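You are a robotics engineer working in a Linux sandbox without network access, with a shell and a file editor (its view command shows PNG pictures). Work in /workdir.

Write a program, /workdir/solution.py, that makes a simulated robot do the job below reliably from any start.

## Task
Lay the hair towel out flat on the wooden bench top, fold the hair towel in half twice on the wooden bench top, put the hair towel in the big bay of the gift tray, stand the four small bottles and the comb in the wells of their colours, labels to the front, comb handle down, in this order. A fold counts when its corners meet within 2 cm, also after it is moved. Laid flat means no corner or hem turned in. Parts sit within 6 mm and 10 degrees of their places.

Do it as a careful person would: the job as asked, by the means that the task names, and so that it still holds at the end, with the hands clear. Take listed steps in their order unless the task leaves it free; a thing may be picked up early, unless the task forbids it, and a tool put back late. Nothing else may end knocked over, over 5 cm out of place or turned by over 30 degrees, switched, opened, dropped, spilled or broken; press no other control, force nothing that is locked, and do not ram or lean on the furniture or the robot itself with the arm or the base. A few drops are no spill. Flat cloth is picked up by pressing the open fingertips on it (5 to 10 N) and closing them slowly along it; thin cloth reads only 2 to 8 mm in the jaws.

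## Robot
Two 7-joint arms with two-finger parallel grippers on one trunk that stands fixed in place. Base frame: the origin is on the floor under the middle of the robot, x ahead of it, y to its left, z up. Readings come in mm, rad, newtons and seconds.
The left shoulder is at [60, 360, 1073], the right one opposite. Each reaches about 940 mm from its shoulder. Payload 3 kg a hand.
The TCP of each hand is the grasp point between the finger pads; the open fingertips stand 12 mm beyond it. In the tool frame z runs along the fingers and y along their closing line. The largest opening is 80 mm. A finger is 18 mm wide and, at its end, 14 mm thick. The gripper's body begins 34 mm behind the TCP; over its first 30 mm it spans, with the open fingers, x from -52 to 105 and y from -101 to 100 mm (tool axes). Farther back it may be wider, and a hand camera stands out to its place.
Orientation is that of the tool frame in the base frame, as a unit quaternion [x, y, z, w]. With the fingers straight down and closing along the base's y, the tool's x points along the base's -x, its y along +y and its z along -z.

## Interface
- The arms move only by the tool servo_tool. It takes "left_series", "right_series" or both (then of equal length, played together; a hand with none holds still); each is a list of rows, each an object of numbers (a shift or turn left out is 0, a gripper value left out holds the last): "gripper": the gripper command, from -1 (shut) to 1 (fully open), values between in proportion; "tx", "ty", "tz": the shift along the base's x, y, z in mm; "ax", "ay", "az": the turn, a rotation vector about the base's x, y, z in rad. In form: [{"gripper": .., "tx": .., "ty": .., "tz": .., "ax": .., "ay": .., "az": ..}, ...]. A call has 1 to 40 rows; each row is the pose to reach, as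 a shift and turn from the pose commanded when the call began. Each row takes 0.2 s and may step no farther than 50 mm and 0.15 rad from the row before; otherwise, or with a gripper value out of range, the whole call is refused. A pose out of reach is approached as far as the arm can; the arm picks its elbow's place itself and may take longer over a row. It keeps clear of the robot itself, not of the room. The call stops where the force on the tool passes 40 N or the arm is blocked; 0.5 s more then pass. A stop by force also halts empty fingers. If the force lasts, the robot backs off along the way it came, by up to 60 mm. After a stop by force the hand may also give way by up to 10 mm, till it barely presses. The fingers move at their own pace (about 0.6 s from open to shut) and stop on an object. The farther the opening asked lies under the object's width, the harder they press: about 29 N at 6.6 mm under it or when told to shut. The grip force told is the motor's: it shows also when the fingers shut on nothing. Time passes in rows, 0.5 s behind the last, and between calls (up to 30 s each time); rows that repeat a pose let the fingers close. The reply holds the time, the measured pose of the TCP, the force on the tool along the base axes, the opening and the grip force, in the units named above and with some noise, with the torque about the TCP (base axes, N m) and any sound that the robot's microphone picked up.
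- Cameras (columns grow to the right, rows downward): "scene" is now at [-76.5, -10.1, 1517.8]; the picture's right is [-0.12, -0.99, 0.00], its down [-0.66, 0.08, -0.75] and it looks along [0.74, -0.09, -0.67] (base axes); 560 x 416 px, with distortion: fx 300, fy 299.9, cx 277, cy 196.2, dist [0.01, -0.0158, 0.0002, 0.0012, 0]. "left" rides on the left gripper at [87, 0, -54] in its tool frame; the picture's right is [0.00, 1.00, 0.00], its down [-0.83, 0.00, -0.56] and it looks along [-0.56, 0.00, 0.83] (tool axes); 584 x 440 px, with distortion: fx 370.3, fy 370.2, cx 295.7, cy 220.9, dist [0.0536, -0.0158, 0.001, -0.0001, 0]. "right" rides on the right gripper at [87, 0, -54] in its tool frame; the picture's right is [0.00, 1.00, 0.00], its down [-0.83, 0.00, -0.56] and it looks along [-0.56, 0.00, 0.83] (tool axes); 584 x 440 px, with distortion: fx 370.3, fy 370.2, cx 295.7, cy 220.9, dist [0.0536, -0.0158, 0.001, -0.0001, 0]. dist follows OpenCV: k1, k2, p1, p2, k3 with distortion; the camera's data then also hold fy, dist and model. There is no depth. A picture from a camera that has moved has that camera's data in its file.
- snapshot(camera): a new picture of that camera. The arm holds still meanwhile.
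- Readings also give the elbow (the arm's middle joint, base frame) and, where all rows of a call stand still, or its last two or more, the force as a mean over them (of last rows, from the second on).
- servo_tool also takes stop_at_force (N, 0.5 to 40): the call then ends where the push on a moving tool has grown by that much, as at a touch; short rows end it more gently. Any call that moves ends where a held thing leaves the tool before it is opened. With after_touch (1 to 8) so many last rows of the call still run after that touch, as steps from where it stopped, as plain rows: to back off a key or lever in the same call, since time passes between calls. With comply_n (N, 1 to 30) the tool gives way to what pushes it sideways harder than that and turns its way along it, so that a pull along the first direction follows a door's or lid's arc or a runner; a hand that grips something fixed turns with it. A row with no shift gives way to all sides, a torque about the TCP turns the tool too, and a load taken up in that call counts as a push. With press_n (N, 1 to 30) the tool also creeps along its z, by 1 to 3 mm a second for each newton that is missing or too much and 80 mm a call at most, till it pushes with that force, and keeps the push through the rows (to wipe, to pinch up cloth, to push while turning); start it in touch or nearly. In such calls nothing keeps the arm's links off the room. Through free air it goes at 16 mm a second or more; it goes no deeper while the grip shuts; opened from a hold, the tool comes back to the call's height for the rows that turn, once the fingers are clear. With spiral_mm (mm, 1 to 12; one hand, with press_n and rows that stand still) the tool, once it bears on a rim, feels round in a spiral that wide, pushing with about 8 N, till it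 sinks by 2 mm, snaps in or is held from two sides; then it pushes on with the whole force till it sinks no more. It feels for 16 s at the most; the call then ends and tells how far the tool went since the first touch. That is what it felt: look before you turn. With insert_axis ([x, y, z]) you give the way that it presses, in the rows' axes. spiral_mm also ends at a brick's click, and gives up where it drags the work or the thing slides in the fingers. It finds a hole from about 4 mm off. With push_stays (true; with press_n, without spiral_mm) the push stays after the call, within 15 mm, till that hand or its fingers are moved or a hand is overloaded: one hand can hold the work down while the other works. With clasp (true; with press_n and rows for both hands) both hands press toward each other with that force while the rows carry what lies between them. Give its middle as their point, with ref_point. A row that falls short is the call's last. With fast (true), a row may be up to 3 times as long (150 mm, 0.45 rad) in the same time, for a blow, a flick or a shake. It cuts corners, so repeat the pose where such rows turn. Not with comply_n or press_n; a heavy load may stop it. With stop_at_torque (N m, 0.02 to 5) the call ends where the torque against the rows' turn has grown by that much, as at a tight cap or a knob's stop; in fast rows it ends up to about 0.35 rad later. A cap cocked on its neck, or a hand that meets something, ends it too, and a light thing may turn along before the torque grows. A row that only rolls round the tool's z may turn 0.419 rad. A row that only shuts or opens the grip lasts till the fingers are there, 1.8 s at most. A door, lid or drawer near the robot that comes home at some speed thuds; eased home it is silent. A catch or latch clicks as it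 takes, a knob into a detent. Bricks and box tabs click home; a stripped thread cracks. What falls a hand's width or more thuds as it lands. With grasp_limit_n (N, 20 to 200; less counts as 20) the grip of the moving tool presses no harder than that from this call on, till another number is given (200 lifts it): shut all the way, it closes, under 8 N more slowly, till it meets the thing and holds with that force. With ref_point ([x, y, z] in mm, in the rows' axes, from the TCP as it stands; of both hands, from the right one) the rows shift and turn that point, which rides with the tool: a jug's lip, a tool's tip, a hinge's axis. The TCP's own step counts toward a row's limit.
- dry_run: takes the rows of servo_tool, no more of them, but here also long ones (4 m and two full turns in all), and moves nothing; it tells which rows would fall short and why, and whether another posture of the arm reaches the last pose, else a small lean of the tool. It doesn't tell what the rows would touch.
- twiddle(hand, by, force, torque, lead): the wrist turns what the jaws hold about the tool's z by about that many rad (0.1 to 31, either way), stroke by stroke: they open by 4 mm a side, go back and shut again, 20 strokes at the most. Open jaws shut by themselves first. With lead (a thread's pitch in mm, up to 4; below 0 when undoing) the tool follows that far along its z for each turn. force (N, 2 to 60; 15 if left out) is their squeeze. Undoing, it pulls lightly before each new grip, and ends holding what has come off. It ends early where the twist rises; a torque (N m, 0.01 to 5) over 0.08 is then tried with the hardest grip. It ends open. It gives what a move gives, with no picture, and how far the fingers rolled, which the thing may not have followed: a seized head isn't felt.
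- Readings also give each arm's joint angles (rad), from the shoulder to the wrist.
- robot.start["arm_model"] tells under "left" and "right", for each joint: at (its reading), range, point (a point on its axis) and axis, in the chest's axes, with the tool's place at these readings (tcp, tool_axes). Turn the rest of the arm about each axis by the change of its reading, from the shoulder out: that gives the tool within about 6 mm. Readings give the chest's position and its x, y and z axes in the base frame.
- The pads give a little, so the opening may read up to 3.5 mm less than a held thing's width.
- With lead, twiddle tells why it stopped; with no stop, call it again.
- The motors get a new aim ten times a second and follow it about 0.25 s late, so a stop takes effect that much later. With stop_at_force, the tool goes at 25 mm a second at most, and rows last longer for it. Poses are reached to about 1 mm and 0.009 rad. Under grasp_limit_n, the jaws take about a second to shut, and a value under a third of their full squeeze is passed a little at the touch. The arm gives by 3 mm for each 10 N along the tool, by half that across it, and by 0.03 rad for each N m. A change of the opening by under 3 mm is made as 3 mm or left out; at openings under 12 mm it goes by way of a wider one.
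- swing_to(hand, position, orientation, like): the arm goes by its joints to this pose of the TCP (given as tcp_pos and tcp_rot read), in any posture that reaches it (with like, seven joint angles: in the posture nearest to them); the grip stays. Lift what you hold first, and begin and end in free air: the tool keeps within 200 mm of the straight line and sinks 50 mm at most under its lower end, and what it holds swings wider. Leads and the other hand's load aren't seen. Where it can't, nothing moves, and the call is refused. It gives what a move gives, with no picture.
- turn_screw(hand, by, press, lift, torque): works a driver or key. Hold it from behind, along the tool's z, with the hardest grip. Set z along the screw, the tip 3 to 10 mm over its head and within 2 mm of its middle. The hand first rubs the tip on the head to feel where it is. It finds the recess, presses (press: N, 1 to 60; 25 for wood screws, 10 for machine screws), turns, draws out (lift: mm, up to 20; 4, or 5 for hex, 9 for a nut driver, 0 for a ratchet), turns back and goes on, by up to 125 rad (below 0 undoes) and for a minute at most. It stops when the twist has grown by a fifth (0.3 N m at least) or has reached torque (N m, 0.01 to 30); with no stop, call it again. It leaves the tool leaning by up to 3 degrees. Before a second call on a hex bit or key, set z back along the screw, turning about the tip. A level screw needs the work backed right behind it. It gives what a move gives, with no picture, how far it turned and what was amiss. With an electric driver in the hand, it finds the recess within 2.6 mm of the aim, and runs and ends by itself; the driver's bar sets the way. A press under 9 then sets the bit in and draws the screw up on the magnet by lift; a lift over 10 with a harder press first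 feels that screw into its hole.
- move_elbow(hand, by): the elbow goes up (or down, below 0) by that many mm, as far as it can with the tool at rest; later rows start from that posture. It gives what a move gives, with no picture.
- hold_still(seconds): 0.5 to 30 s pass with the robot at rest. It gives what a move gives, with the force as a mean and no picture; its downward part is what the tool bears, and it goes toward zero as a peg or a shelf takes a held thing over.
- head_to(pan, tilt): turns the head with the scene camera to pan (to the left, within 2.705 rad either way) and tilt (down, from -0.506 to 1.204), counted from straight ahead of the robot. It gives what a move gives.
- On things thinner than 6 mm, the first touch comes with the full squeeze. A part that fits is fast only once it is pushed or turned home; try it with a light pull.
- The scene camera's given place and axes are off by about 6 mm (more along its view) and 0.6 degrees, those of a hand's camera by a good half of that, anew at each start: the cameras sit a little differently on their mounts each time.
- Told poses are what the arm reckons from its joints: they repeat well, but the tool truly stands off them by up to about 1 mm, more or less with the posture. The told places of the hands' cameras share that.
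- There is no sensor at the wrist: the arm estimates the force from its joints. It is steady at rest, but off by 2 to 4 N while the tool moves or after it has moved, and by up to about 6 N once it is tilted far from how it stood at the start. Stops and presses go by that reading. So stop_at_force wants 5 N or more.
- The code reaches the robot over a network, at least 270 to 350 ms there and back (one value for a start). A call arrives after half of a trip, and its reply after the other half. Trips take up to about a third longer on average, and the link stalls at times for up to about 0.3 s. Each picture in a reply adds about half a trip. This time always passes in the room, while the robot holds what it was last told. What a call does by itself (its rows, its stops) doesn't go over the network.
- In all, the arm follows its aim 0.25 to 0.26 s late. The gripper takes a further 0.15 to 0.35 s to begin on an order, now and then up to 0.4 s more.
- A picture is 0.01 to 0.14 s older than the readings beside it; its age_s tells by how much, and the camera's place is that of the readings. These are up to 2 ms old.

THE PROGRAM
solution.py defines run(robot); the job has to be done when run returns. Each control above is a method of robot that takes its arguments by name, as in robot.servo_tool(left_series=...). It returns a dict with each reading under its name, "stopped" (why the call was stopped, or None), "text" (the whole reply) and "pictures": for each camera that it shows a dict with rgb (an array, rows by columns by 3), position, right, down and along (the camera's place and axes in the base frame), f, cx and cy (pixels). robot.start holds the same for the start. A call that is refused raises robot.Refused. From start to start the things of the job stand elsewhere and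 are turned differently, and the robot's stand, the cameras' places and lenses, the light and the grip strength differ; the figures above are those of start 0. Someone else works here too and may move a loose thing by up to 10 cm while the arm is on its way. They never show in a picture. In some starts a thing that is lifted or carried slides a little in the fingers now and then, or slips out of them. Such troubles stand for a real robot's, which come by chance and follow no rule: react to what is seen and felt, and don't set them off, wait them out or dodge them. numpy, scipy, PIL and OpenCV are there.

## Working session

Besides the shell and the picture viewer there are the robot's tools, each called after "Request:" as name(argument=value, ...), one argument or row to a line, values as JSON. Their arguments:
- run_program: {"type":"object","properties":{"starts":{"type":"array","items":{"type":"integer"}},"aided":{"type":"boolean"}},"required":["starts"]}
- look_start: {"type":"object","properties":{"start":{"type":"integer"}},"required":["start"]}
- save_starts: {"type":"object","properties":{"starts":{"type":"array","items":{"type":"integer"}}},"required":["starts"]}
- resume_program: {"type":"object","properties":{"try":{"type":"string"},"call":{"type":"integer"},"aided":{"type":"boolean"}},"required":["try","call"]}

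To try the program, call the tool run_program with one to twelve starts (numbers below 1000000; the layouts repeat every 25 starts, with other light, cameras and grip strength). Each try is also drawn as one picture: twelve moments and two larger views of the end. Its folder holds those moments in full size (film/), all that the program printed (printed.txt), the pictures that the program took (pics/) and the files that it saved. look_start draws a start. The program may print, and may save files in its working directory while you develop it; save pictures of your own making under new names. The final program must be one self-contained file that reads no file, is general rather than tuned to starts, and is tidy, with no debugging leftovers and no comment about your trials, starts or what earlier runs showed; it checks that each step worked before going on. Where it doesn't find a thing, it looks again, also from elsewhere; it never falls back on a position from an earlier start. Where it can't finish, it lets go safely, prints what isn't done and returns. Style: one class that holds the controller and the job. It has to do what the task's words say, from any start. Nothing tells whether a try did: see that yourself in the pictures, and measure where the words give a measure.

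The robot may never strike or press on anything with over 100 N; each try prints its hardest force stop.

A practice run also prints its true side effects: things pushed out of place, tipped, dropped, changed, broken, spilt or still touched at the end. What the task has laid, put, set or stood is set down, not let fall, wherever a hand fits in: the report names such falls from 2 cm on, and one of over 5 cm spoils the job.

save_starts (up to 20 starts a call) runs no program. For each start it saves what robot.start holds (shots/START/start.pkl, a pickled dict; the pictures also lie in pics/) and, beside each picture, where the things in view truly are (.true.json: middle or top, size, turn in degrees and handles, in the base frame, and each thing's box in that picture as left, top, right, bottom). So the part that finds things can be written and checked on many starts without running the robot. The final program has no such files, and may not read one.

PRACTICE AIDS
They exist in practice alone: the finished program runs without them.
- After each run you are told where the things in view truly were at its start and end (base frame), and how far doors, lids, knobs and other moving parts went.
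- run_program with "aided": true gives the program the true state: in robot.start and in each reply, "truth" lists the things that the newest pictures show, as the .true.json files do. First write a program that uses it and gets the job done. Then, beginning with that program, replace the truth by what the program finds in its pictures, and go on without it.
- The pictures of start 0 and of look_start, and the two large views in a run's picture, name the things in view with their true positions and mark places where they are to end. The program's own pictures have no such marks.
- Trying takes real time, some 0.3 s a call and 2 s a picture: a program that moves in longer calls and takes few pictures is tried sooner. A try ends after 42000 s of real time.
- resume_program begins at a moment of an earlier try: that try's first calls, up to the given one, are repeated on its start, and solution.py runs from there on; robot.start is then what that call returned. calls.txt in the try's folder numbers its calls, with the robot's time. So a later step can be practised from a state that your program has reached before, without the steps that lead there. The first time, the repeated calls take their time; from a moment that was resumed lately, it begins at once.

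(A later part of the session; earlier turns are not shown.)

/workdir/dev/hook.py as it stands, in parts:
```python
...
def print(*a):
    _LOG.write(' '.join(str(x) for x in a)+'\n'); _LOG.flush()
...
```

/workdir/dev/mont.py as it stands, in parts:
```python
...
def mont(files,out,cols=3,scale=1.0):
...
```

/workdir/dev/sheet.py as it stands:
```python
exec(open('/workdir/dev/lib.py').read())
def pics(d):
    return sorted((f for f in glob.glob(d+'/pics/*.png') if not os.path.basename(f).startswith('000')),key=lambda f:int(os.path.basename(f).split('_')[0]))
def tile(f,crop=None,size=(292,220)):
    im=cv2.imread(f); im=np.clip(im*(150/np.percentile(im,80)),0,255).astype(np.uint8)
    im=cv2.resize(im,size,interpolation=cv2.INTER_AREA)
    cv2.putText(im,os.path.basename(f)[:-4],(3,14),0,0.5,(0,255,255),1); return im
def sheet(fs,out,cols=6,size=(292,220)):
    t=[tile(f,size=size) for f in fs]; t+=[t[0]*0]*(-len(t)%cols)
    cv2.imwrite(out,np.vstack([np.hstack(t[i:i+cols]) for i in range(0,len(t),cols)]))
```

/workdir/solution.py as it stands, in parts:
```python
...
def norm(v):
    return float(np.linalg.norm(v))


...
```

```bash
cd /workdir && cmp solution.py release_061.py && cmp solution.py runs/061_start1012/solution.py && echo same-as-tested; python3 - <<'E'
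import numpy as np, itertools
R={
1012:((668,-141),(668,-142),[[572,-207,813],[570,-213,787],[559,-208,792],[566,-209,805]],[(835,-65,-89),(834,-114,-90),(834,-159,180),(833,-194,179),(831,-228,180)]),
1013:((667,-240),(668,-245),[[558,-304,792],[558,-306,802],[571,-305,806],[567,-312,790]],[(832,-164,-91),(833,-213,-91),(833,-257,-1),(832,-292,-179),(836,-326,0)]),
1014:((667,-340),(669,-343),[[560,-404,790],[562,-408,801],[569,-405,806],[571,-409,787]],[(834,-265,-91),(833,-314,-89),(833,-358,1),(833,-392,178),(837,-427,-1)]),
1015:((667,-240),(667,-243),[[569,-305,787],[569,-311,804],[561,-308,799],[555,-304,795]],[(834,-164,-90),(833,-212,-91),(833,-257,0),(833,-292,178),(837,-323,0)]),
1016:((668,-339),(669,-339),[[566,-406,799],[559,-399,792],[571,-404,787],[571,-406,811]],[(834,-263,-92),(834,-312,-90),(833,-356,0),(834,-390,179),(837,-425,0)]),
1017:((667,-240),(669,-242),[[559,-301,791],[559,-307,800],[570,-304,806],[570,-309,789]],[(834,-164,-91),(833,-212,-91),(833,-257,0),(833,-292,180),(837,-326,0)]),
1018:((668,-289),(670,-290),[[559,-348,791],[561,-354,800],[572,-355,814],[571,-358,789]],[(835,-212,-90),(835,-261,-91),(834,-305,179),(835,-340,178),(837,-374,0)]),
1019:((668,-192),(669,-195),[[556,-251,790],[559,-258,799],[568,-253,808],[569,-262,787]],[(834,-117,-89),(834,-165,-91),(834,-210,-180),(834,-245,-177),(836,-279,-1)]),
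1020:((668,-241),(670,-241),[[568,-303,787],[573,-308,807],[561,-304,800],[559,-300,795]],[(835,-166,-91),(834,-214,-91),(834,-259,-178),(833,-293,179),(837,-328,0)]),
1021:((667,-240),(665,-245),[[557,-304,792],[554,-308,801],[565,-303,807],[566,-312,788]],[(833,-164,-88),(833,-212,-90),(833,-257,179),(833,-292,-178),(837,-327,0)]),
1022:((668,-339),(665,-342),[[574,-408,811],[571,-415,787],[560,-408,792],[561,-412,802]],[(833,-264,-91),(834,-311,-90),(834,-356,1),(833,-391,178),(837,-425,0)]),
1024:((666,-239),(667,-241),[[558,-301,792],[556,-305,801],[570,-302,806],[567,-308,789]],[(832,-162,-87),(832,-211,-92),(831,-256,-178),(832,-291,-179),(835,-325,0)])}
for k,(bay,mid,c,it) in R.items():
    c=np.array(c,float); P=list(itertools.combinations(c,2))
    off=[np.hypot(x-bay[0]-166.3,y-bay[1]-wy) for (x,y,_),wy in zip(it,(75.9,26.9,-17.1,-51.9,-86.1))]
    ang=[abs((a-w+p/2)%p-p/2) for (_,_,a),w,p in zip(it,(-90,-90,0,0,0),(360,360,180,180,180))]
    print(k,'corners from above %.1f, in space %.1f, stack %d'%(max(np.linalg.norm((a-b)[:2]) for a,b in P),max(np.linalg.norm(a-b) for a,b in P),np.ptp(c[:,2])),'towel off %.1f'%np.hypot(*np.subtract(mid,bay)),'items off %.1f mm %d deg'%(max(off),max(ang)))
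E
python3 - <<'E'
exec(open('/workdir/dev/sheet.py').read())
T=[]
for d in sorted(glob.glob('runs/061_*')):
    f=pics(d)[-6]; im=cv2.imread(f); im=np.clip(im*(150/np.percentile(im,80)),0,255).astype(np.uint8)
    im=cv2.rotate(im,cv2.ROTATE_180); cv2.putText(im,d[-4:],(3,20),0,0.8,(0,255,255),2); T.append(im)
mont(T,'pics/s.png',4,0.8)
E
```

```text
same-as-tested
1012 corners from above 13.0, in space 26.8, stack 26 towel off 1.0 items off 3.4 mm 1 deg
1013 corners from above 13.0, in space 19.1, stack 16 towel off 5.1 items off 2.7 mm 1 deg
1014 corners from above 12.1, in space 19.5, stack 19 towel off 3.6 items off 3.8 mm 2 deg
1015 corners from above 15.7, in space 18.1, stack 17 towel off 3.0 items off 4.8 mm 2 deg
1016 corners from above 13.9, in space 24.1, stack 24 towel off 1.0 items off 2.7 mm 2 deg
1017 corners from above 13.6, in space 18.8, stack 17 towel off 2.8 items off 3.7 mm 1 deg
1018 corners from above 15.6, in space 27.3, stack 25 towel off 2.2 items off 2.9 mm 2 deg
1019 corners from above 17.0, in space 22.9, stack 21 towel off 3.2 items off 1.9 mm 3 deg
1020 corners from above 16.1, in space 21.2, stack 20 towel off 2.0 items off 2.8 mm 2 deg
1021 corners from above 12.6, in space 21.0, stack 19 towel off 5.4 items off 3.8 mm 2 deg
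1022 corners from above 14.0, in space 25.2, stack 24 towel off 4.2 items off 2.7 mm 2 deg
1024 corners from above 14.3, in space 18.5, stack 17 towel off 2.2 items off 2.7 mm 3 deg
```

View /workdir/pics/s.png

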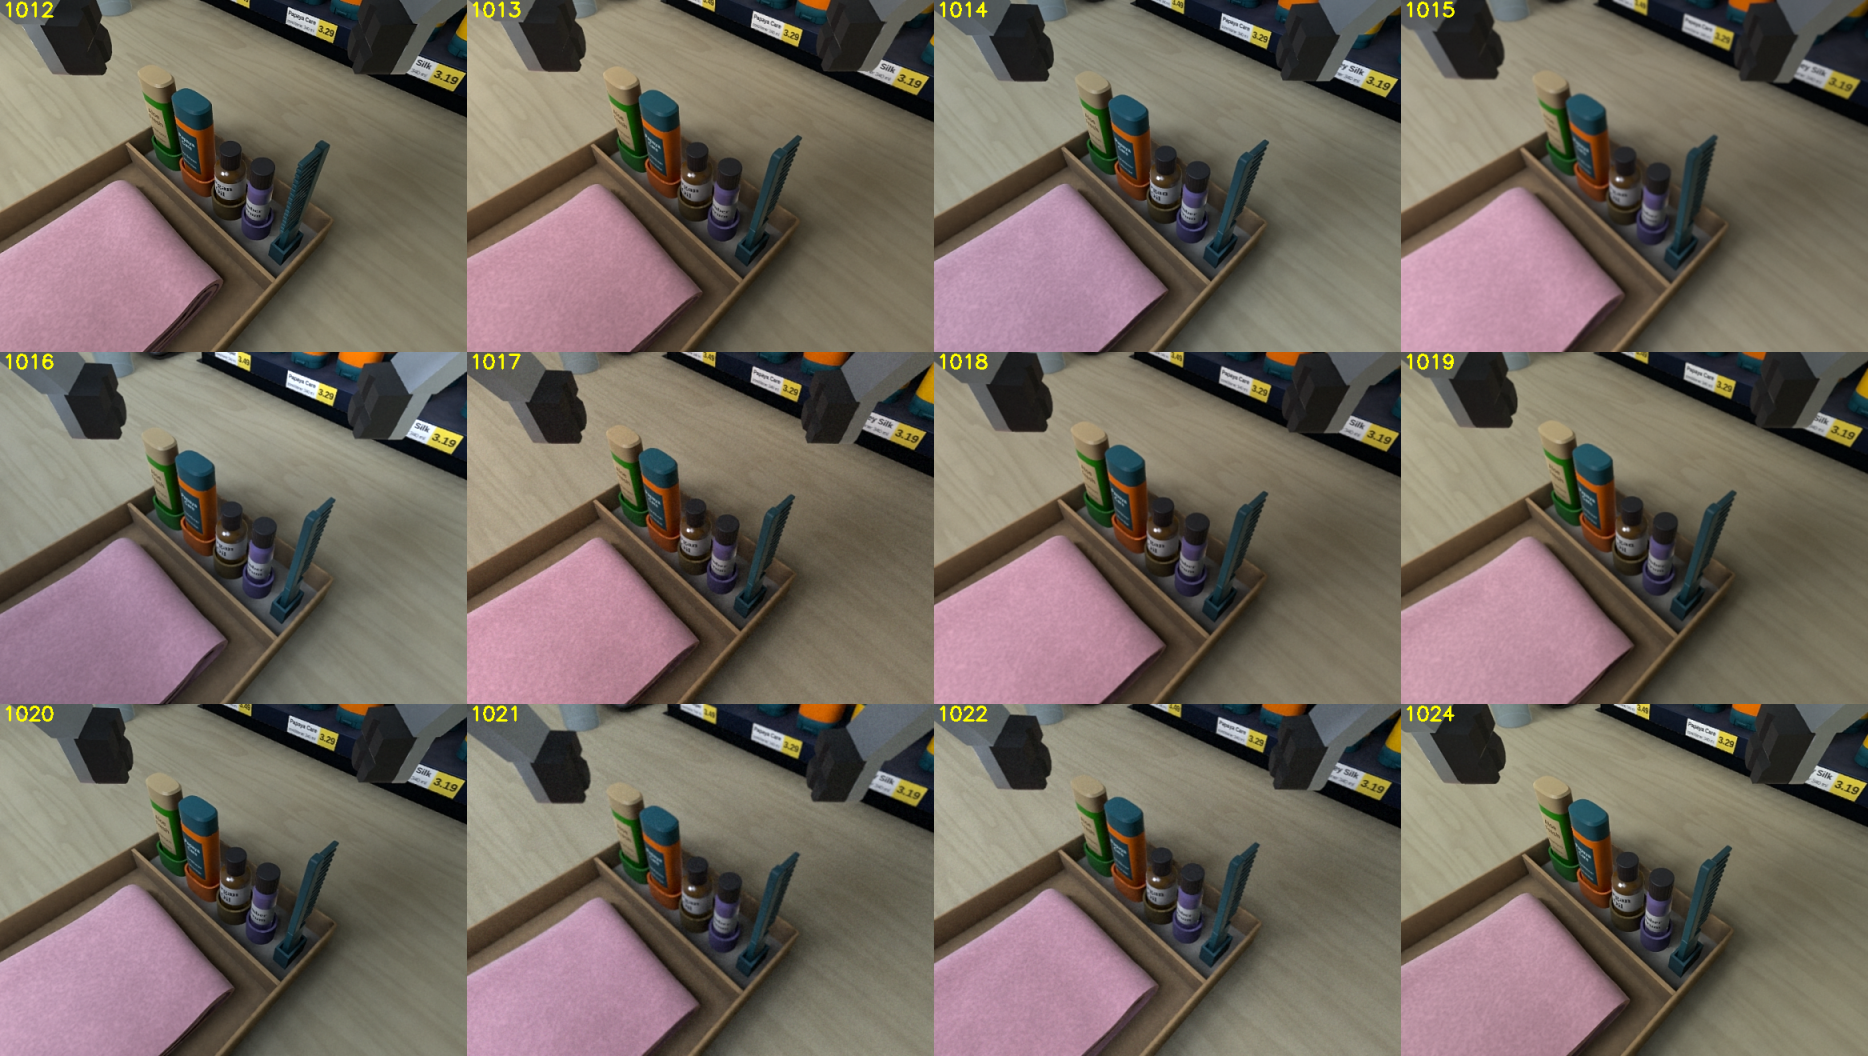

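View /workdir/runs/061_start1019/film.png

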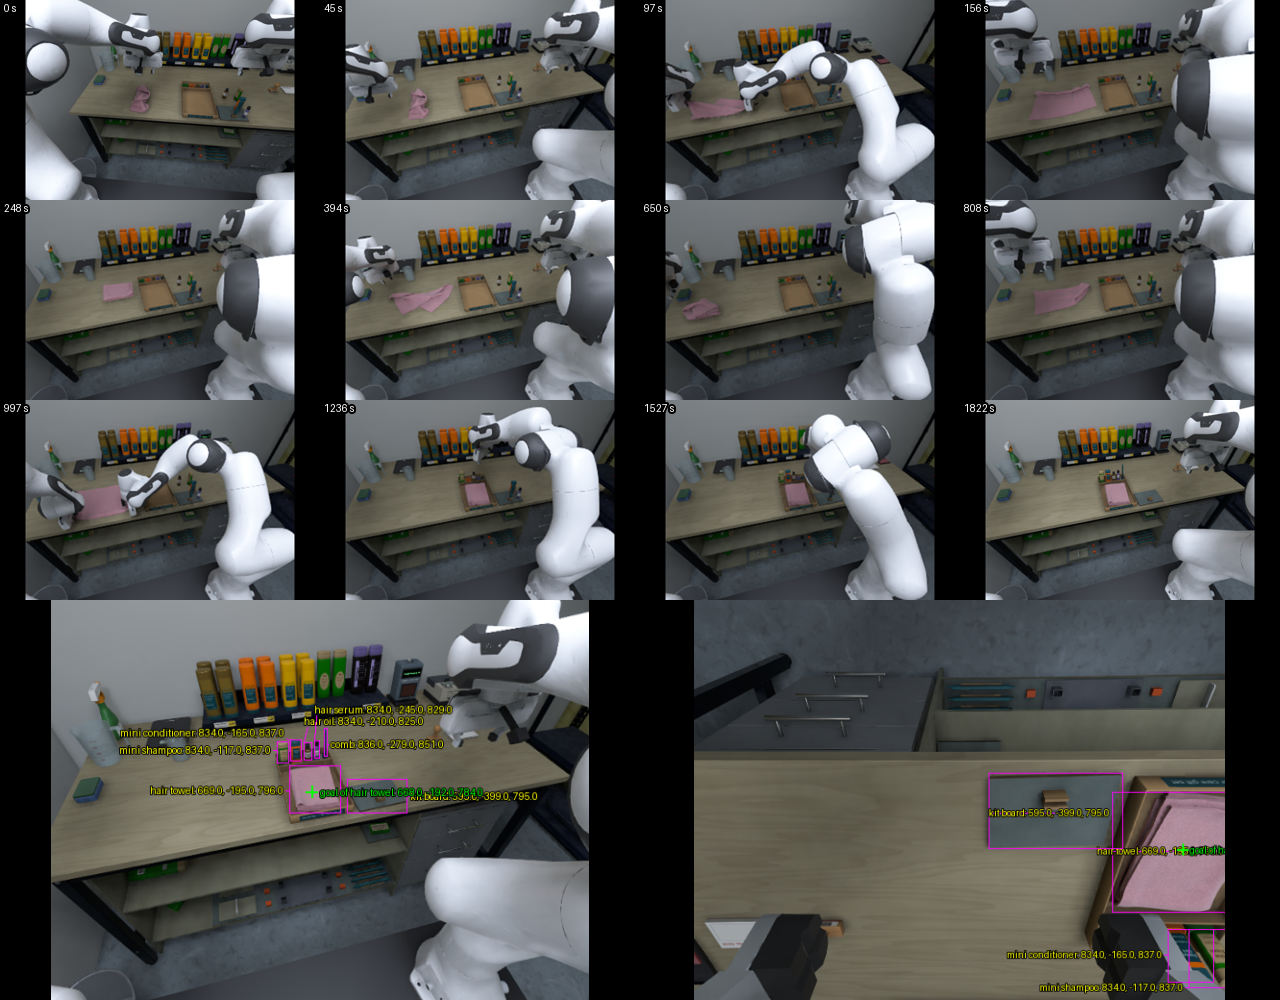

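```bash
cd /workdir && ls && cmp solution.py release_061.py && echo same && ls src dev && wc -l src/*.py solution.py && cat dev/rel.sh dev/mk.sh dev/r5.py dev/full.py
```

```text
__pycache__
dev
pics
release_056.py
release_061.py
runs
shots
solution.py
src
src_v050
src_v052
src_v055
src_v060
start0
same
dev:
b1.py
b10.py
b2.py
b3.py
b4.py
b5.py
b6.py
b7.py
b8.py
b9.py
base0.py
base1.py
bl.py
cal.py
cam.py
common.py
exp1.py
exp10.py
exp2.py
exp3.py
exp4.py
exp5.py
exp6.py
exp7.py
exp8.py
exp9.py
f1.py
fl.sh
full.py
hook.py
ins.py
last.sh
lib.py
lint.py
log.py
mk.sh
mont.py
ov.py
p1.py
p2.py
pk.py
ps.py
r1.py
r2.py
r3.py
r4.py
r5.py
r6.py
rel.sh
sheet.py
sub.py
sum.py
sv.py
t.py
t2.py
t3.py
vis.py
x1.py

src:
a_head.py
b_see.py
b_z_plan.py
c_ctrl.py
d_towel.py
e_fold.py
f_bay.py
g_items.py
h_job.py
   368 src/a_head.py
   301 src/b_see.py
   208 src/b_z_plan.py
   220 src/c_ctrl.py
   272 src/d_towel.py
    66 src/e_fold.py
    97 src/f_bay.py
   315 src/g_items.py
    41 src/h_job.py
  1872 solution.py
  3760 total
cd /workdir; (cat src/[a-y]_*.py | grep -v '^#D'; printf '\n\ndef run(robot):\n    GiftPacker(robot).run()\n') > solution.py; python3 -m py_compile solution.py
cd /workdir; cat src/[a-y]_*.py dev/hook.py "$@" | sed 's/^#D//' > solution.py; python3 -m py_compile solution.py
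def rel(j):
    c=np.array(j.seen['hair towel']['own_corners']); return max(norm(p[:2]-q[:2]) for p in c for q in c)
def run(robot):
    j=Dev(robot)
    for t in robot.start.get('truth',[]): j.seen[t['name']]=t
    j.prepare()
    for k in range(2):
        r=''
        try:
            t0=j.state['t']; f=j.lay_flat(); r+='lay %.0fs'%(j.state['t']-t0)
            tips=j.fold_once(*f); r+=' n%d'%j.n
            p,e=j.find_packet(j.fold_twice(tips)); r+=' fold seen %.0f true %.0f'%(e,rel(j))
        except Setback as e: r+=' FAILED %s'%e
        print('RES n%d'%j.n,r)
    j.dump(); j.put_down()
def run(robot):
    j=Dev(robot)
    for t in robot.start.get('truth',[]): j.seen[t['name']]=t
    try: j.run()
    finally: j.dump()
```

```bash
cd /workdir && cat src/e_fold.py src/f_bay.py src/h_job.py src/c_ctrl.py
```

```text
    # ------------------------------------------------------------ folding

    def turn_over(self, ends, onward, height, release):
        """Carries the held edge over in an arch until the rear fingertip pins it at each hand's aim.

        That finger stays put while the other opens, so the edge unrolls from a known place.
        """
        ways, opening = {}, {}
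        for hand, end in ends.items():
            tilt = least_tilt(hand, end.at + vec(*(20 * onward), 10), end.yaw)
            if tilt is None:
                raise Setback('the fold is out of reach')
            tilt = tilt + max(0., 5. - tilt @ onward) * onward
            axes = tool_axes(end.yaw, tilt)
            spread = axes[:, 1] * np.sign(axes[:2, 1] @ onward)
            start = self.tcp(hand)
            goal = end.at - 12 * axes[:, 2] + 2 * spread + (0, 0, 8 * spread[2] + 5 * abs(axes[2, 0]))
            ways[hand] = [Aim(start + (goal - start) * (1 - np.cos(np.pi * part)) / 2
                              + (0, 0, height * np.sin(np.pi * part)),
                              self.yaw(hand) + (end.yaw - self.yaw(hand)) * part,
                              self.tilt(hand) + (tilt - self.tilt(hand)) * min(1., 1.3 * part))
                          for part in np.linspace(0, 1, 9)[1:]]
            opening[hand] = [Aim(goal + spread * out + (0, 0, rise), end.yaw, tilt, gap) for gap, out, rise in release]
            opening[hand].append(Aim(goal + spread * 20 + (0, 0, 70)))
        self.go(ways, step=30., rest=1)
        self.check_hold(*ends)
        self.cloth.clear()
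        self.go(opening)

    def fold_once(self, near, far):
        """Lays the near hem on the far one; returns the outer far corner at each end of the strip."""
        self.go({hand: Aim(vec(*(corner.tip + 30 * corner.into), BENCH + 130), -SIDE[hand] * 90., None, 80.)
                 for hand, corner in far.items()}, rest=1)
        far = {hand: self.close_up(hand, corner) for hand, corner in far.items()}
        if max(corner.flaw for corner in far.values()) > 8:
            raise Setback('a far corner does not lie flat')
        self.take(near, self.hem_pinch)
        along = unit(far['left'].tip - far['right'].tip)
        across = right_of(along)
        middle = (far['left'].tip + far['right'].tip) / 2 - 42 * across - STAGGER * along
        self.turn_over({hand: Aim(vec(*(middle + SIDE[hand] * (LONG / 2 - HEM_INSET) * along), BENCH + 8),
                                  heading(across) - SIDE[hand] * 90) for hand in HANDS}, across, 70., HEM_RELEASE)

        self.go({hand: Aim(vec(*(far[hand].tip - 70 * across - SIDE[hand] * 20 * along), BENCH + 150),
                           -SIDE[hand] * 90., None, 80.) for hand in HANDS}, rest=1)
        tips = {}
        for hand in HANDS:
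            outward = SIDE[hand] * along
            ring = towel_outline(self.picture(hand), far[hand].tip - (220, 120), far[hand].tip + (80, 120), BENCH + 8)
            if ring is None:
                raise Setback('the folded towel is not where it was')
            end = box_round(ring[ring @ outward > (ring @ outward).max() - 70], along)
            tips[hand] = end.middle + end.length / 2 * outward + end.width / 2 * across
        return tips

    def fold_twice(self, tips):
        """Lays the left end of the strip on its right end; returns where the packet should now be."""
        along = unit(tips['left'] - tips['right'])
        across = right_of(along)
        grip = Aim(vec(*(tips['left'] - 17 * along - 63 * across), BENCH + 25), heading(across), -5 * along, 46.)
        self.go({'left': grip._replace(at=grip.at + (0, 0, 80)), 'right': self.parking('right')})
        self.pinch({'left': Pinch(grip, -along, -along)})
        end = tips['right'] + (42 + STAGGER) * along - 63 * across
        self.turn_over({'left': Aim(vec(*end, BENCH + 16), heading(across))}, -along, 115., END_RELEASE)
        return Box(tips['right'] + LONG / 4 * along - SHORT / 4 * across, along, LONG / 2, SHORT / 2)

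    # ------------------------------------------------------------ laying the towel in the tray

    def find_packet(self, guess, floor=BENCH):
        """The twice folded towel, seen from its open end: the rectangle round it, and how far apart its corners lie."""
        self.park('left')
        picture = self.look_at(vec(*(guess.middle - 30 * guess.along), floor + 18), 340., heading(guess.along), 5.)
        ring = towel_outline(picture, guess.middle - 240, guess.middle + 240, floor + 14)
        if ring is None:
            raise Setback('the folded towel is not where it was')
        angle = wrap(cv2.minAreaRect(ring.astype(np.float32))[2], heading(guess.along), 90.)
        packet = box_round(ring, direction(angle))
        if abs(packet.length - 212) > 22 or abs(packet.width - 158) > 22:
            raise Setback('the towel is not folded evenly')
        return packet, max(fold_error(picture, ring, packet, floor + 20), packet.length - LONG / 2 + 2)

    def slide(self, hand, packet, middle, angle, height):
        """Rests the open fingertips on the folded towel and slides it to a place and a heading."""
        swing = angle - heading(packet.along)
        places = packet.middle + np.arange(0, 60, 3)[:, None] * unit(SHOULDER[hand][:2] - packet.middle)
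        start = next((at for at in at_height(places, height) if in_reach(hand, at, FINGERS_DOWN)), None)
        if start is None:
            raise Setback('the folded towel is out of reach')
        end = vec(*middle, height) + turn((0, 0, 1), swing) @ (start - vec(*packet.middle, height))
        self.park(*set(HANDS) - {hand})
        self.go({hand: [Aim(start + (0, 0, 70), -swing / 2, None, 70.), Aim(start + (0, 0, 14), tilt=UPRIGHT)]})
        self.go({hand: [Aim(start, tilt=UPRIGHT)] * 2
                 + [Aim((start + end) / 2, swing / 2, UPRIGHT), Aim(end, tilt=UPRIGHT)]}, step=12., swing=5., rest=1)
        self.go({hand: [self.shifted(hand, vec(0, 0, 15)), self.shifted(hand, vec(0, 0, 90))]})
        return packet._replace(middle=middle, along=direction(angle))

    def bring_to_edge(self, packet):
        """Turns the folded towel's open end to the robot and draws it out over the bench's edge."""
        for attempt in range(4):
            middle = self.spot(packet.length / 2 - OVERHANG, np.clip(packet.middle[1] - self.lane, 170, 300))[:2]
            packet, _ = self.find_packet(self.slide('left', packet, middle, 0., BENCH + 27.5 - attempt))
            if abs(packet.middle[0] - packet.length / 2 - self.front + OVERHANG) < 9 and abs(heading(packet.along)) < 7:
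                return packet
        raise Setback('the folded towel does not follow the fingers')

    def lay_in_bay(self, packet):
        """Grips all four layers of the overhanging end, and lays the towel in the bay, its spine first."""
        y = packet.middle[1] - 22
        tilt = vec(48., 0.)
        grip = Aim(vec(self.front + 5, y, BENCH + 12) - 12 * tool_axes(90., tilt)[:, 2], 90., tilt, 80.)
        self.go({'right': [Aim(vec(self.front - 45, y, BENCH + 140), 90., UPRIGHT, 80.)]
                 + [grip._replace(at=grip.at + shift) for shift in ((-50, 0, 40), (-45, 0, 0), (0, 0, 0))]},
                step=30., rest=1)
        self.call('servo_tool', right_series=[{'gripper': -1.}] * 2, grasp_limit_n=60.)
        self.cloth['right'] = -90.
        self.check_hold('right')

        # The towel trails from the hand all the way: pushed, its layers would buckle and shift.
        yaw = heading(self.tray.axes[:, 0])
        end = BAY[0] + self.front + 8 - packet.middle[0]
        way = [Aim(placed(self.tray, vec(end + x, -15, z)), 90 + yaw, 20 * direction(yaw))
               for x, z in ((212, 245), (165, 190), (95, 140), (37, 90), (0, 42), (-10, 48), (-24, 120))]
        self.go({'right': [grip._replace(at=grip.at + (5, 0, 50), gap=None),
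                           Aim(vec(self.front + 55, y, BENCH + 170), 90., vec(20., 0.)),
                           Aim(vec(self.front + 135, y, BENCH + 250), 90., None), way[0]._replace(tilt=None)]},
                step=35., rest=2)
        self.check_hold('right')
        self.go({'right': way[1:5]}, step=25., rest=1)
        self.cloth.clear()
        self.go({'right': [way[4]._replace(gap=24.)] * 4 + [way[5]._replace(gap=36.)] * 3
                 + [way[6]._replace(tilt=UPRIGHT)]}, step=20.)
        return packet._replace(middle=placed(self.tray, BAY)[:2], along=direction(yaw))

    def settle_in_bay(self, packet):
        """Brings the folded towel to the middle of the bay; tells how far apart its corners lie."""
        middle, angle = placed(self.tray, BAY)[:2], heading(self.tray.axes[:, 0])
        for attempt in range(3):
            packet, error = self.find_packet(packet, BENCH + BAY[2])
            if attempt == 2 or (norm(packet.middle - middle) < 6 and abs(heading(packet.along) - angle) < 5):
                return error
            packet = self.slide('right', packet, middle, angle, BENCH + BAY[2] + 27.5 - attempt)

    def pack_towel(self):
        """Lays the towel out, folds it twice and puts it in the bay, from the start again where a fold is off."""
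        for limit in (15., 15., 16., 17., 18., 18., 20., np.inf, np.inf):
            try:
                packet, error = self.find_packet(self.fold_twice(self.fold_once(*self.lay_flat())))
                if error > limit:
                    raise Setback('the corners do not meet')
                packet = self.bring_to_edge(packet)
                self.measure_tray()
                packet = self.lay_in_bay(packet)
                self.measure_tray()
                error = self.settle_in_bay(packet)
                if error > max(limit, 18.5):
                    raise Setback('the corners have moved apart')
                if error > 20:
                    print('Not done: the corners of the towel may be more than 2 cm apart.')
                return
            except Setback as setback:
                print(f'Folding the towel: {setback}.')
        raise Setback('the towel is not folded and in the bay')

    # ------------------------------------------------------------ the whole job

    def withdraw(self):
        """Lifts the right hand off the things, after lowering whatever it still holds until that rests."""
        if self.still_holds():
            drop = self.tcp('right')[2] - BENCH - 15
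            self.move({'right': self.shifted('right', vec(0, 0, -drop))}, step=5., stop_at_force=6.)
            self.release()
        self.move({'right': way_down(self.here(), CLEAR + 50)[-2::-1]}, step=30.)

    def prepare(self):
        """Finds the tray and the bench's edge, and how the hands' cameras sit."""
        self.glance_at_tray()
        self.calibrate('right')
        self.measure_tray()
        self.measure_bench()
        self.park('right')
        self.calibrate('left')

    def run(self):
        """Does the job, and tells what is left undone."""
        packed = False
        try:
            self.prepare()
            self.pack_towel()
            packed = True
            self.stand_items()
        except Setback as setback:
            print(f'Giving up: {setback}.')
        try:
            if self.cloth:
                self.put_down()
            else:
                self.withdraw()
            self.park(*HANDS)
        except Setback as setback:
            print(f'Clearing the hands: {setback}.')
        undone = ['the towel is not folded and in the bay'] * (not packed)
        undone += [f'the {item.name} is not in its well' for item in ITEMS if item not in self.settled]
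        print(f"Not done: {', '.join(undone)}." if undone else 'Done.')


class Setback(Exception):
    """A step did not go as planned; the caller looks again and starts it anew."""


class GiftPacker:
    """Drives the two arms and does the job."""

    def __init__(self, robot):
        self.robot = robot
        self.state = dict(robot.start)
        self.mount = {hand: np.zeros(6) for hand in HANDS}
        self.cast = {}
        self.cloth = {}         # hand -> direction of the cloth that it holds, counted from its yaw
        self.tray = None
        self.front = None       # x of the bench's front edge
        self.settled = set()    # the items that stand rightly in their wells
        self.failed = {item: [] for item in ITEMS}      # the grips with which an item did not get there

    # ------------------------------------------------------------ controller

    def call(self, control, **arguments):
        """Uses a control of the robot and keeps its readings."""
        try:
            reply = getattr(self.robot, control)(**arguments)
        except self.robot.Refused as refusal:
            raise Setback(f'{control} was refused: {refusal}')
        self.state.update(reply)
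        return reply

    def tcp(self, hand):
        return np.array(self.state[f'{hand}_tcp_pos'], float)

    def axes(self, hand):
        return Rotation.from_quat(self.state[f'{hand}_tcp_rot']).as_matrix()

    def yaw(self, hand):
        return yaw_and_tilt(hand, self.axes(hand))[0]

    def tilt(self, hand):
        return yaw_and_tilt(hand, self.axes(hand))[1]

    def gap(self, hand):
        return self.state[f'{hand}_width']

    def push(self, hand):
        """The force that the arm reads against the fingertips, along the fingers."""
        return -float(self.state[f'{hand}_ft_force'] @ self.axes(hand)[:, 2])

    def move(self, ways, step=45., swing=8., rest=0, **options):
        """Takes each hand of `ways` through its aims, together, by `step` mm and `swing` degrees a row.

        An aim without yaw or gap keeps it; one without tilt leans only as far as the reach needs.
        Returns why the motion was cut short, or None.
        """
        ways = {hand: [way] if isinstance(way, Aim) else way for hand, way in ways.items()}
        last = {hand: np.r_[self.tcp(hand), self.yaw(hand), self.tilt(hand)] for hand in ways}
        rows = []
        for aims in zip(*ways.values()):
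            goals, count = {}, 1
            for hand, aim in zip(ways, aims):
                yaw = last[hand][3] if aim.yaw is None else aim.yaw
                tilt = least_tilt(hand, aim.at, yaw) if aim.tilt is None else aim.tilt
                if tilt is None:
                    raise Setback(f'the {hand} hand cannot reach {np.round(aim.at)}')
                goals[hand] = np.r_[aim.at, yaw, tilt]
                change = goals[hand] - last[hand]
                turning = np.hypot(change[3], norm(change[4:])) * (1 + norm(tilt) / 200)
                count = max(count, int(np.ceil(max(norm(change[:3]) / step, turning / swing))))
            for k in range(1, count + 1):
                rows.append({hand: (last[hand] + (goals[hand] - last[hand]) * k / count, aim.gap)
                             for hand, aim in zip(ways, aims)})
            last = goals
        return self.play(rows + rows[-1:] * rest, **options)

    def play(self, rows, **options):
        """Sends rows of absolute poses, in as many calls as they need."""
        base = {hand: (self.tcp(hand), self.axes(hand)) for hand in rows[0]}
        while rows:
            series = {hand: [] for hand in base}
            for row in rows[:40]:
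                poses = {hand: (pose[:3], tool_axes(pose[3], pose[4:])) for hand, (pose, _) in row.items()}
                turns = {hand: Rotation.from_matrix(poses[hand][1] @ base[hand][1].T).as_rotvec() for hand in row}
                if max(map(norm, turns.values())) > 2.8:
                    break
                for hand, (_, gap) in row.items():
                    values = np.r_[poses[hand][0] - base[hand][0], turns[hand]]
                    entry = dict(zip(('tx', 'ty', 'tz', 'ax', 'ay', 'az'), values.tolist()))
                    series[hand].append(entry if gap is None else {**entry, 'gripper': gap / 40. - 1})
                reached, rows = poses, rows[1:]
            base = reached
            reply = self.call('servo_tool', **{f'{hand}_series': part for hand, part in series.items()}, **options)
            if reply['stopped']:
                return reply['stopped']
        short = [hand for hand in base if norm(self.tcp(hand) - base[hand][0]) > 15]
        return f'the {short[0]} hand fell short of {np.round(base[short[0]][0])}' if short else None

    def go(self, ways, **options):
        """Like move, where nothing should get in the way."""
        stopped = self.move(ways, **options)
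        if stopped:
            raise Setback(stopped)

    def shifted(self, hand, shift, gap=None):
        return Aim(self.tcp(hand) + shift, None, None if shift[2] > 20 else self.tilt(hand), gap)

    def picture(self, camera):
        picture = self.call('snapshot', camera=camera)['pictures'][camera]
        picture = {key: np.asarray(value) for key, value in picture.items()}
        picture['cast'] = self.cast.get(camera, (0., 0.))
        return remounted(picture, self.mount[camera]) if camera in HANDS else picture

    @staticmethod
    def viewpoint(target, distance, yaw, dip=0.):
        """The aim from which the hand camera looks at a target; a dip of 34 looks straight down."""
        tilt = -dip * direction(yaw)
        axes = tool_axes(yaw, tilt)
        return Aim(target - axes @ (CAMERA_ALONG * distance + CAMERA_AT), yaw, tilt, 80.)

    @staticmethod
    def parking(hand):
        return Aim(vec(400., SIDE[hand] * 520., 1120.), 0., UPRIGHT, 80.)

    def park(self, *hands):
        """Takes hands, opened, to their sides, out of the way and of the view."""
        for hand in hands:
            self.untwist(hand)
        hands = [hand for hand in hands if norm(self.tcp(hand) - self.parking(hand).at) > 10]
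        if hands:
            self.go({hand: [Aim(vec(*self.tcp(hand)[:2], max(self.tcp(hand)[2], 1000.)), gap=80.), self.parking(hand)]
                     for hand in hands})

    def untwist(self, hand):
        """Undoes a twist of the upper arm or a flip of the wrist, either of which would bring a joint to its end."""
        joints = self.state[f'{hand}_joint angles']
        if abs(joints[2]) > 1. or abs(joints[4]) > 2.:
            # Here the upper arm stands upright, so it can be turned about itself while the hand stays still.
            outward = SIDE[hand] * 20.
            aim = Aim(vec(*(SHOULDER[hand][:2] + 558 * direction(outward)), 1120.), outward, UPRIGHT)
            stopped = self.move({hand: [self.shifted(hand, vec(0, 0, max(0., 1000. - self.tcp(hand)[2]))), aim]})
            if stopped and self.tcp(hand)[2] < CLEAR + 40:
                raise Setback(stopped)
            self.call('swing_to', hand=hand, position=aim.at.tolist(),
                      orientation=Rotation.from_matrix(tool_axes(aim.yaw, aim.tilt)).as_quat().tolist(),
                      like=[float(np.radians(outward)), 0., 0., 1.95, 0., 1.2, 0.])

    def calibrate(self, hand):
        """Finds how the hand camera sits and tints, with its fingers and the bare wood in view."""
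        beside = vec(self.tray.at[0], self.lane, BENCH)
        for x, y, z in ((-105, 130, 180), (-55, 180, 150), (-145, 100, 150)):
            self.go({hand: Aim(beside + (x, y if hand == 'right' else 560 - y, z), 0., None, 80.)}, rest=1)
            picture = self.picture(hand)
            error = mount_error(picture, self.tcp(hand), self.axes(hand), self.gap(hand))
            if error is not None:
                self.mount[hand] = error
                self.cast[hand] = colour_cast(picture, beside + (-165, 35, 0), beside + (195, 560, 0))
                return
        print(f'The {hand} camera could not be checked against its fingers; using it as told.')

    def look_at(self, target, distance, yaw, dip):
        """A picture of a target by the right hand, which leans, turns and stays back as far as its reach needs."""
        outward = (target - SHOULDER['right'])[:2]
        choices = product(range(0, 500, 40), np.linspace(yaw, heading(outward), 5), np.arange(dip, -21., -5.))
        aims = (self.viewpoint(target - vec(*(back * unit(outward)), 0), distance, *view) for back, *view in choices)
        aim = next((aim for aim in aims if in_reach('right', aim.at, tool_axes(aim.yaw, aim.tilt))), None)
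        if aim is None:
            raise Setback(f'the hand camera cannot be brought to see {np.round(target)}')
        self.go({'right': aim}, rest=2)
        return self.picture('right')

    # ------------------------------------------------------------ the tray and the bench

    def glance_at_tray(self):
        """Finds the tray roughly, with the head camera."""
        self.park(*HANDS)
        for pan in (-0.25, 0.1, -0.6):
            self.call('head_to', pan=pan, tilt=0.75)
            picture = self.picture('scene')
            tray, score = search_tray({**picture, 'cast': colour_cast(picture, (540, -700), (900, 500))})
            if score > 0.45:
                self.tray = tray
                return
        raise Setback('the tray is not to be seen')

    def measure_tray(self):
        """Finds the tray exactly, and with it how the right hand's camera sits."""
        for _ in range(3):
            pictures = [self.look_at(placed(self.tray, vec(25, 0, 20)), 430., 0., 10.)]
            rough, score = search_tray(pictures[0])
            if score > 0.45:
                pictures += [self.look_at(placed(rough, vec(x, 0, 22)), *view)
                             for x, view in ((55, (330., 90., 0.)), (95, (300., -50., 0.)), (120, (230., 0., 10.)))]
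                tray, error, support = fit_tray(rough, pictures, vec(1, 1.2, 2, 0.4, 0.4, 0.3), (14., 7., 3.))
#D                print('  traysupport', _f(support))
                if support > TRAY_SUPPORT:
                    self.tray, self.mount['right'] = tray, self.mount['right'] + error
                    return
            self.glance_at_tray()
        raise Setback('the tray cannot be made out')

    def measure_bench(self):
        """Finds the bench's front edge, with the right hand's camera above it."""
        for x, y in ((-175, 160), (-220, 300), (-175, -420)):
            target = vec(self.tray.at[0] + x, self.lane + y, BENCH)
            front, support = front_edge(self.look_at(target, 380., 90., 5.), target[1] - 140, target[1] + 140)
#D            print('  front', _f(front), _f(support))
            if support > 0.3:
                self.front = front
                return
        raise Setback("the bench's edge is not to be seen")

    @property
    def lane(self):
        """y where the free part of the bench begins, left of the tray."""
        return max(placed(self.tray, TRAY / 2 * (end, 1, 0))[1] for end in (-1, 1))

    def spot(self, x, y, z=0.):
        """A place over the free part of the bench, counted from that part's near right corner."""
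        return vec(self.front + x, self.lane + y, BENCH + z)
```

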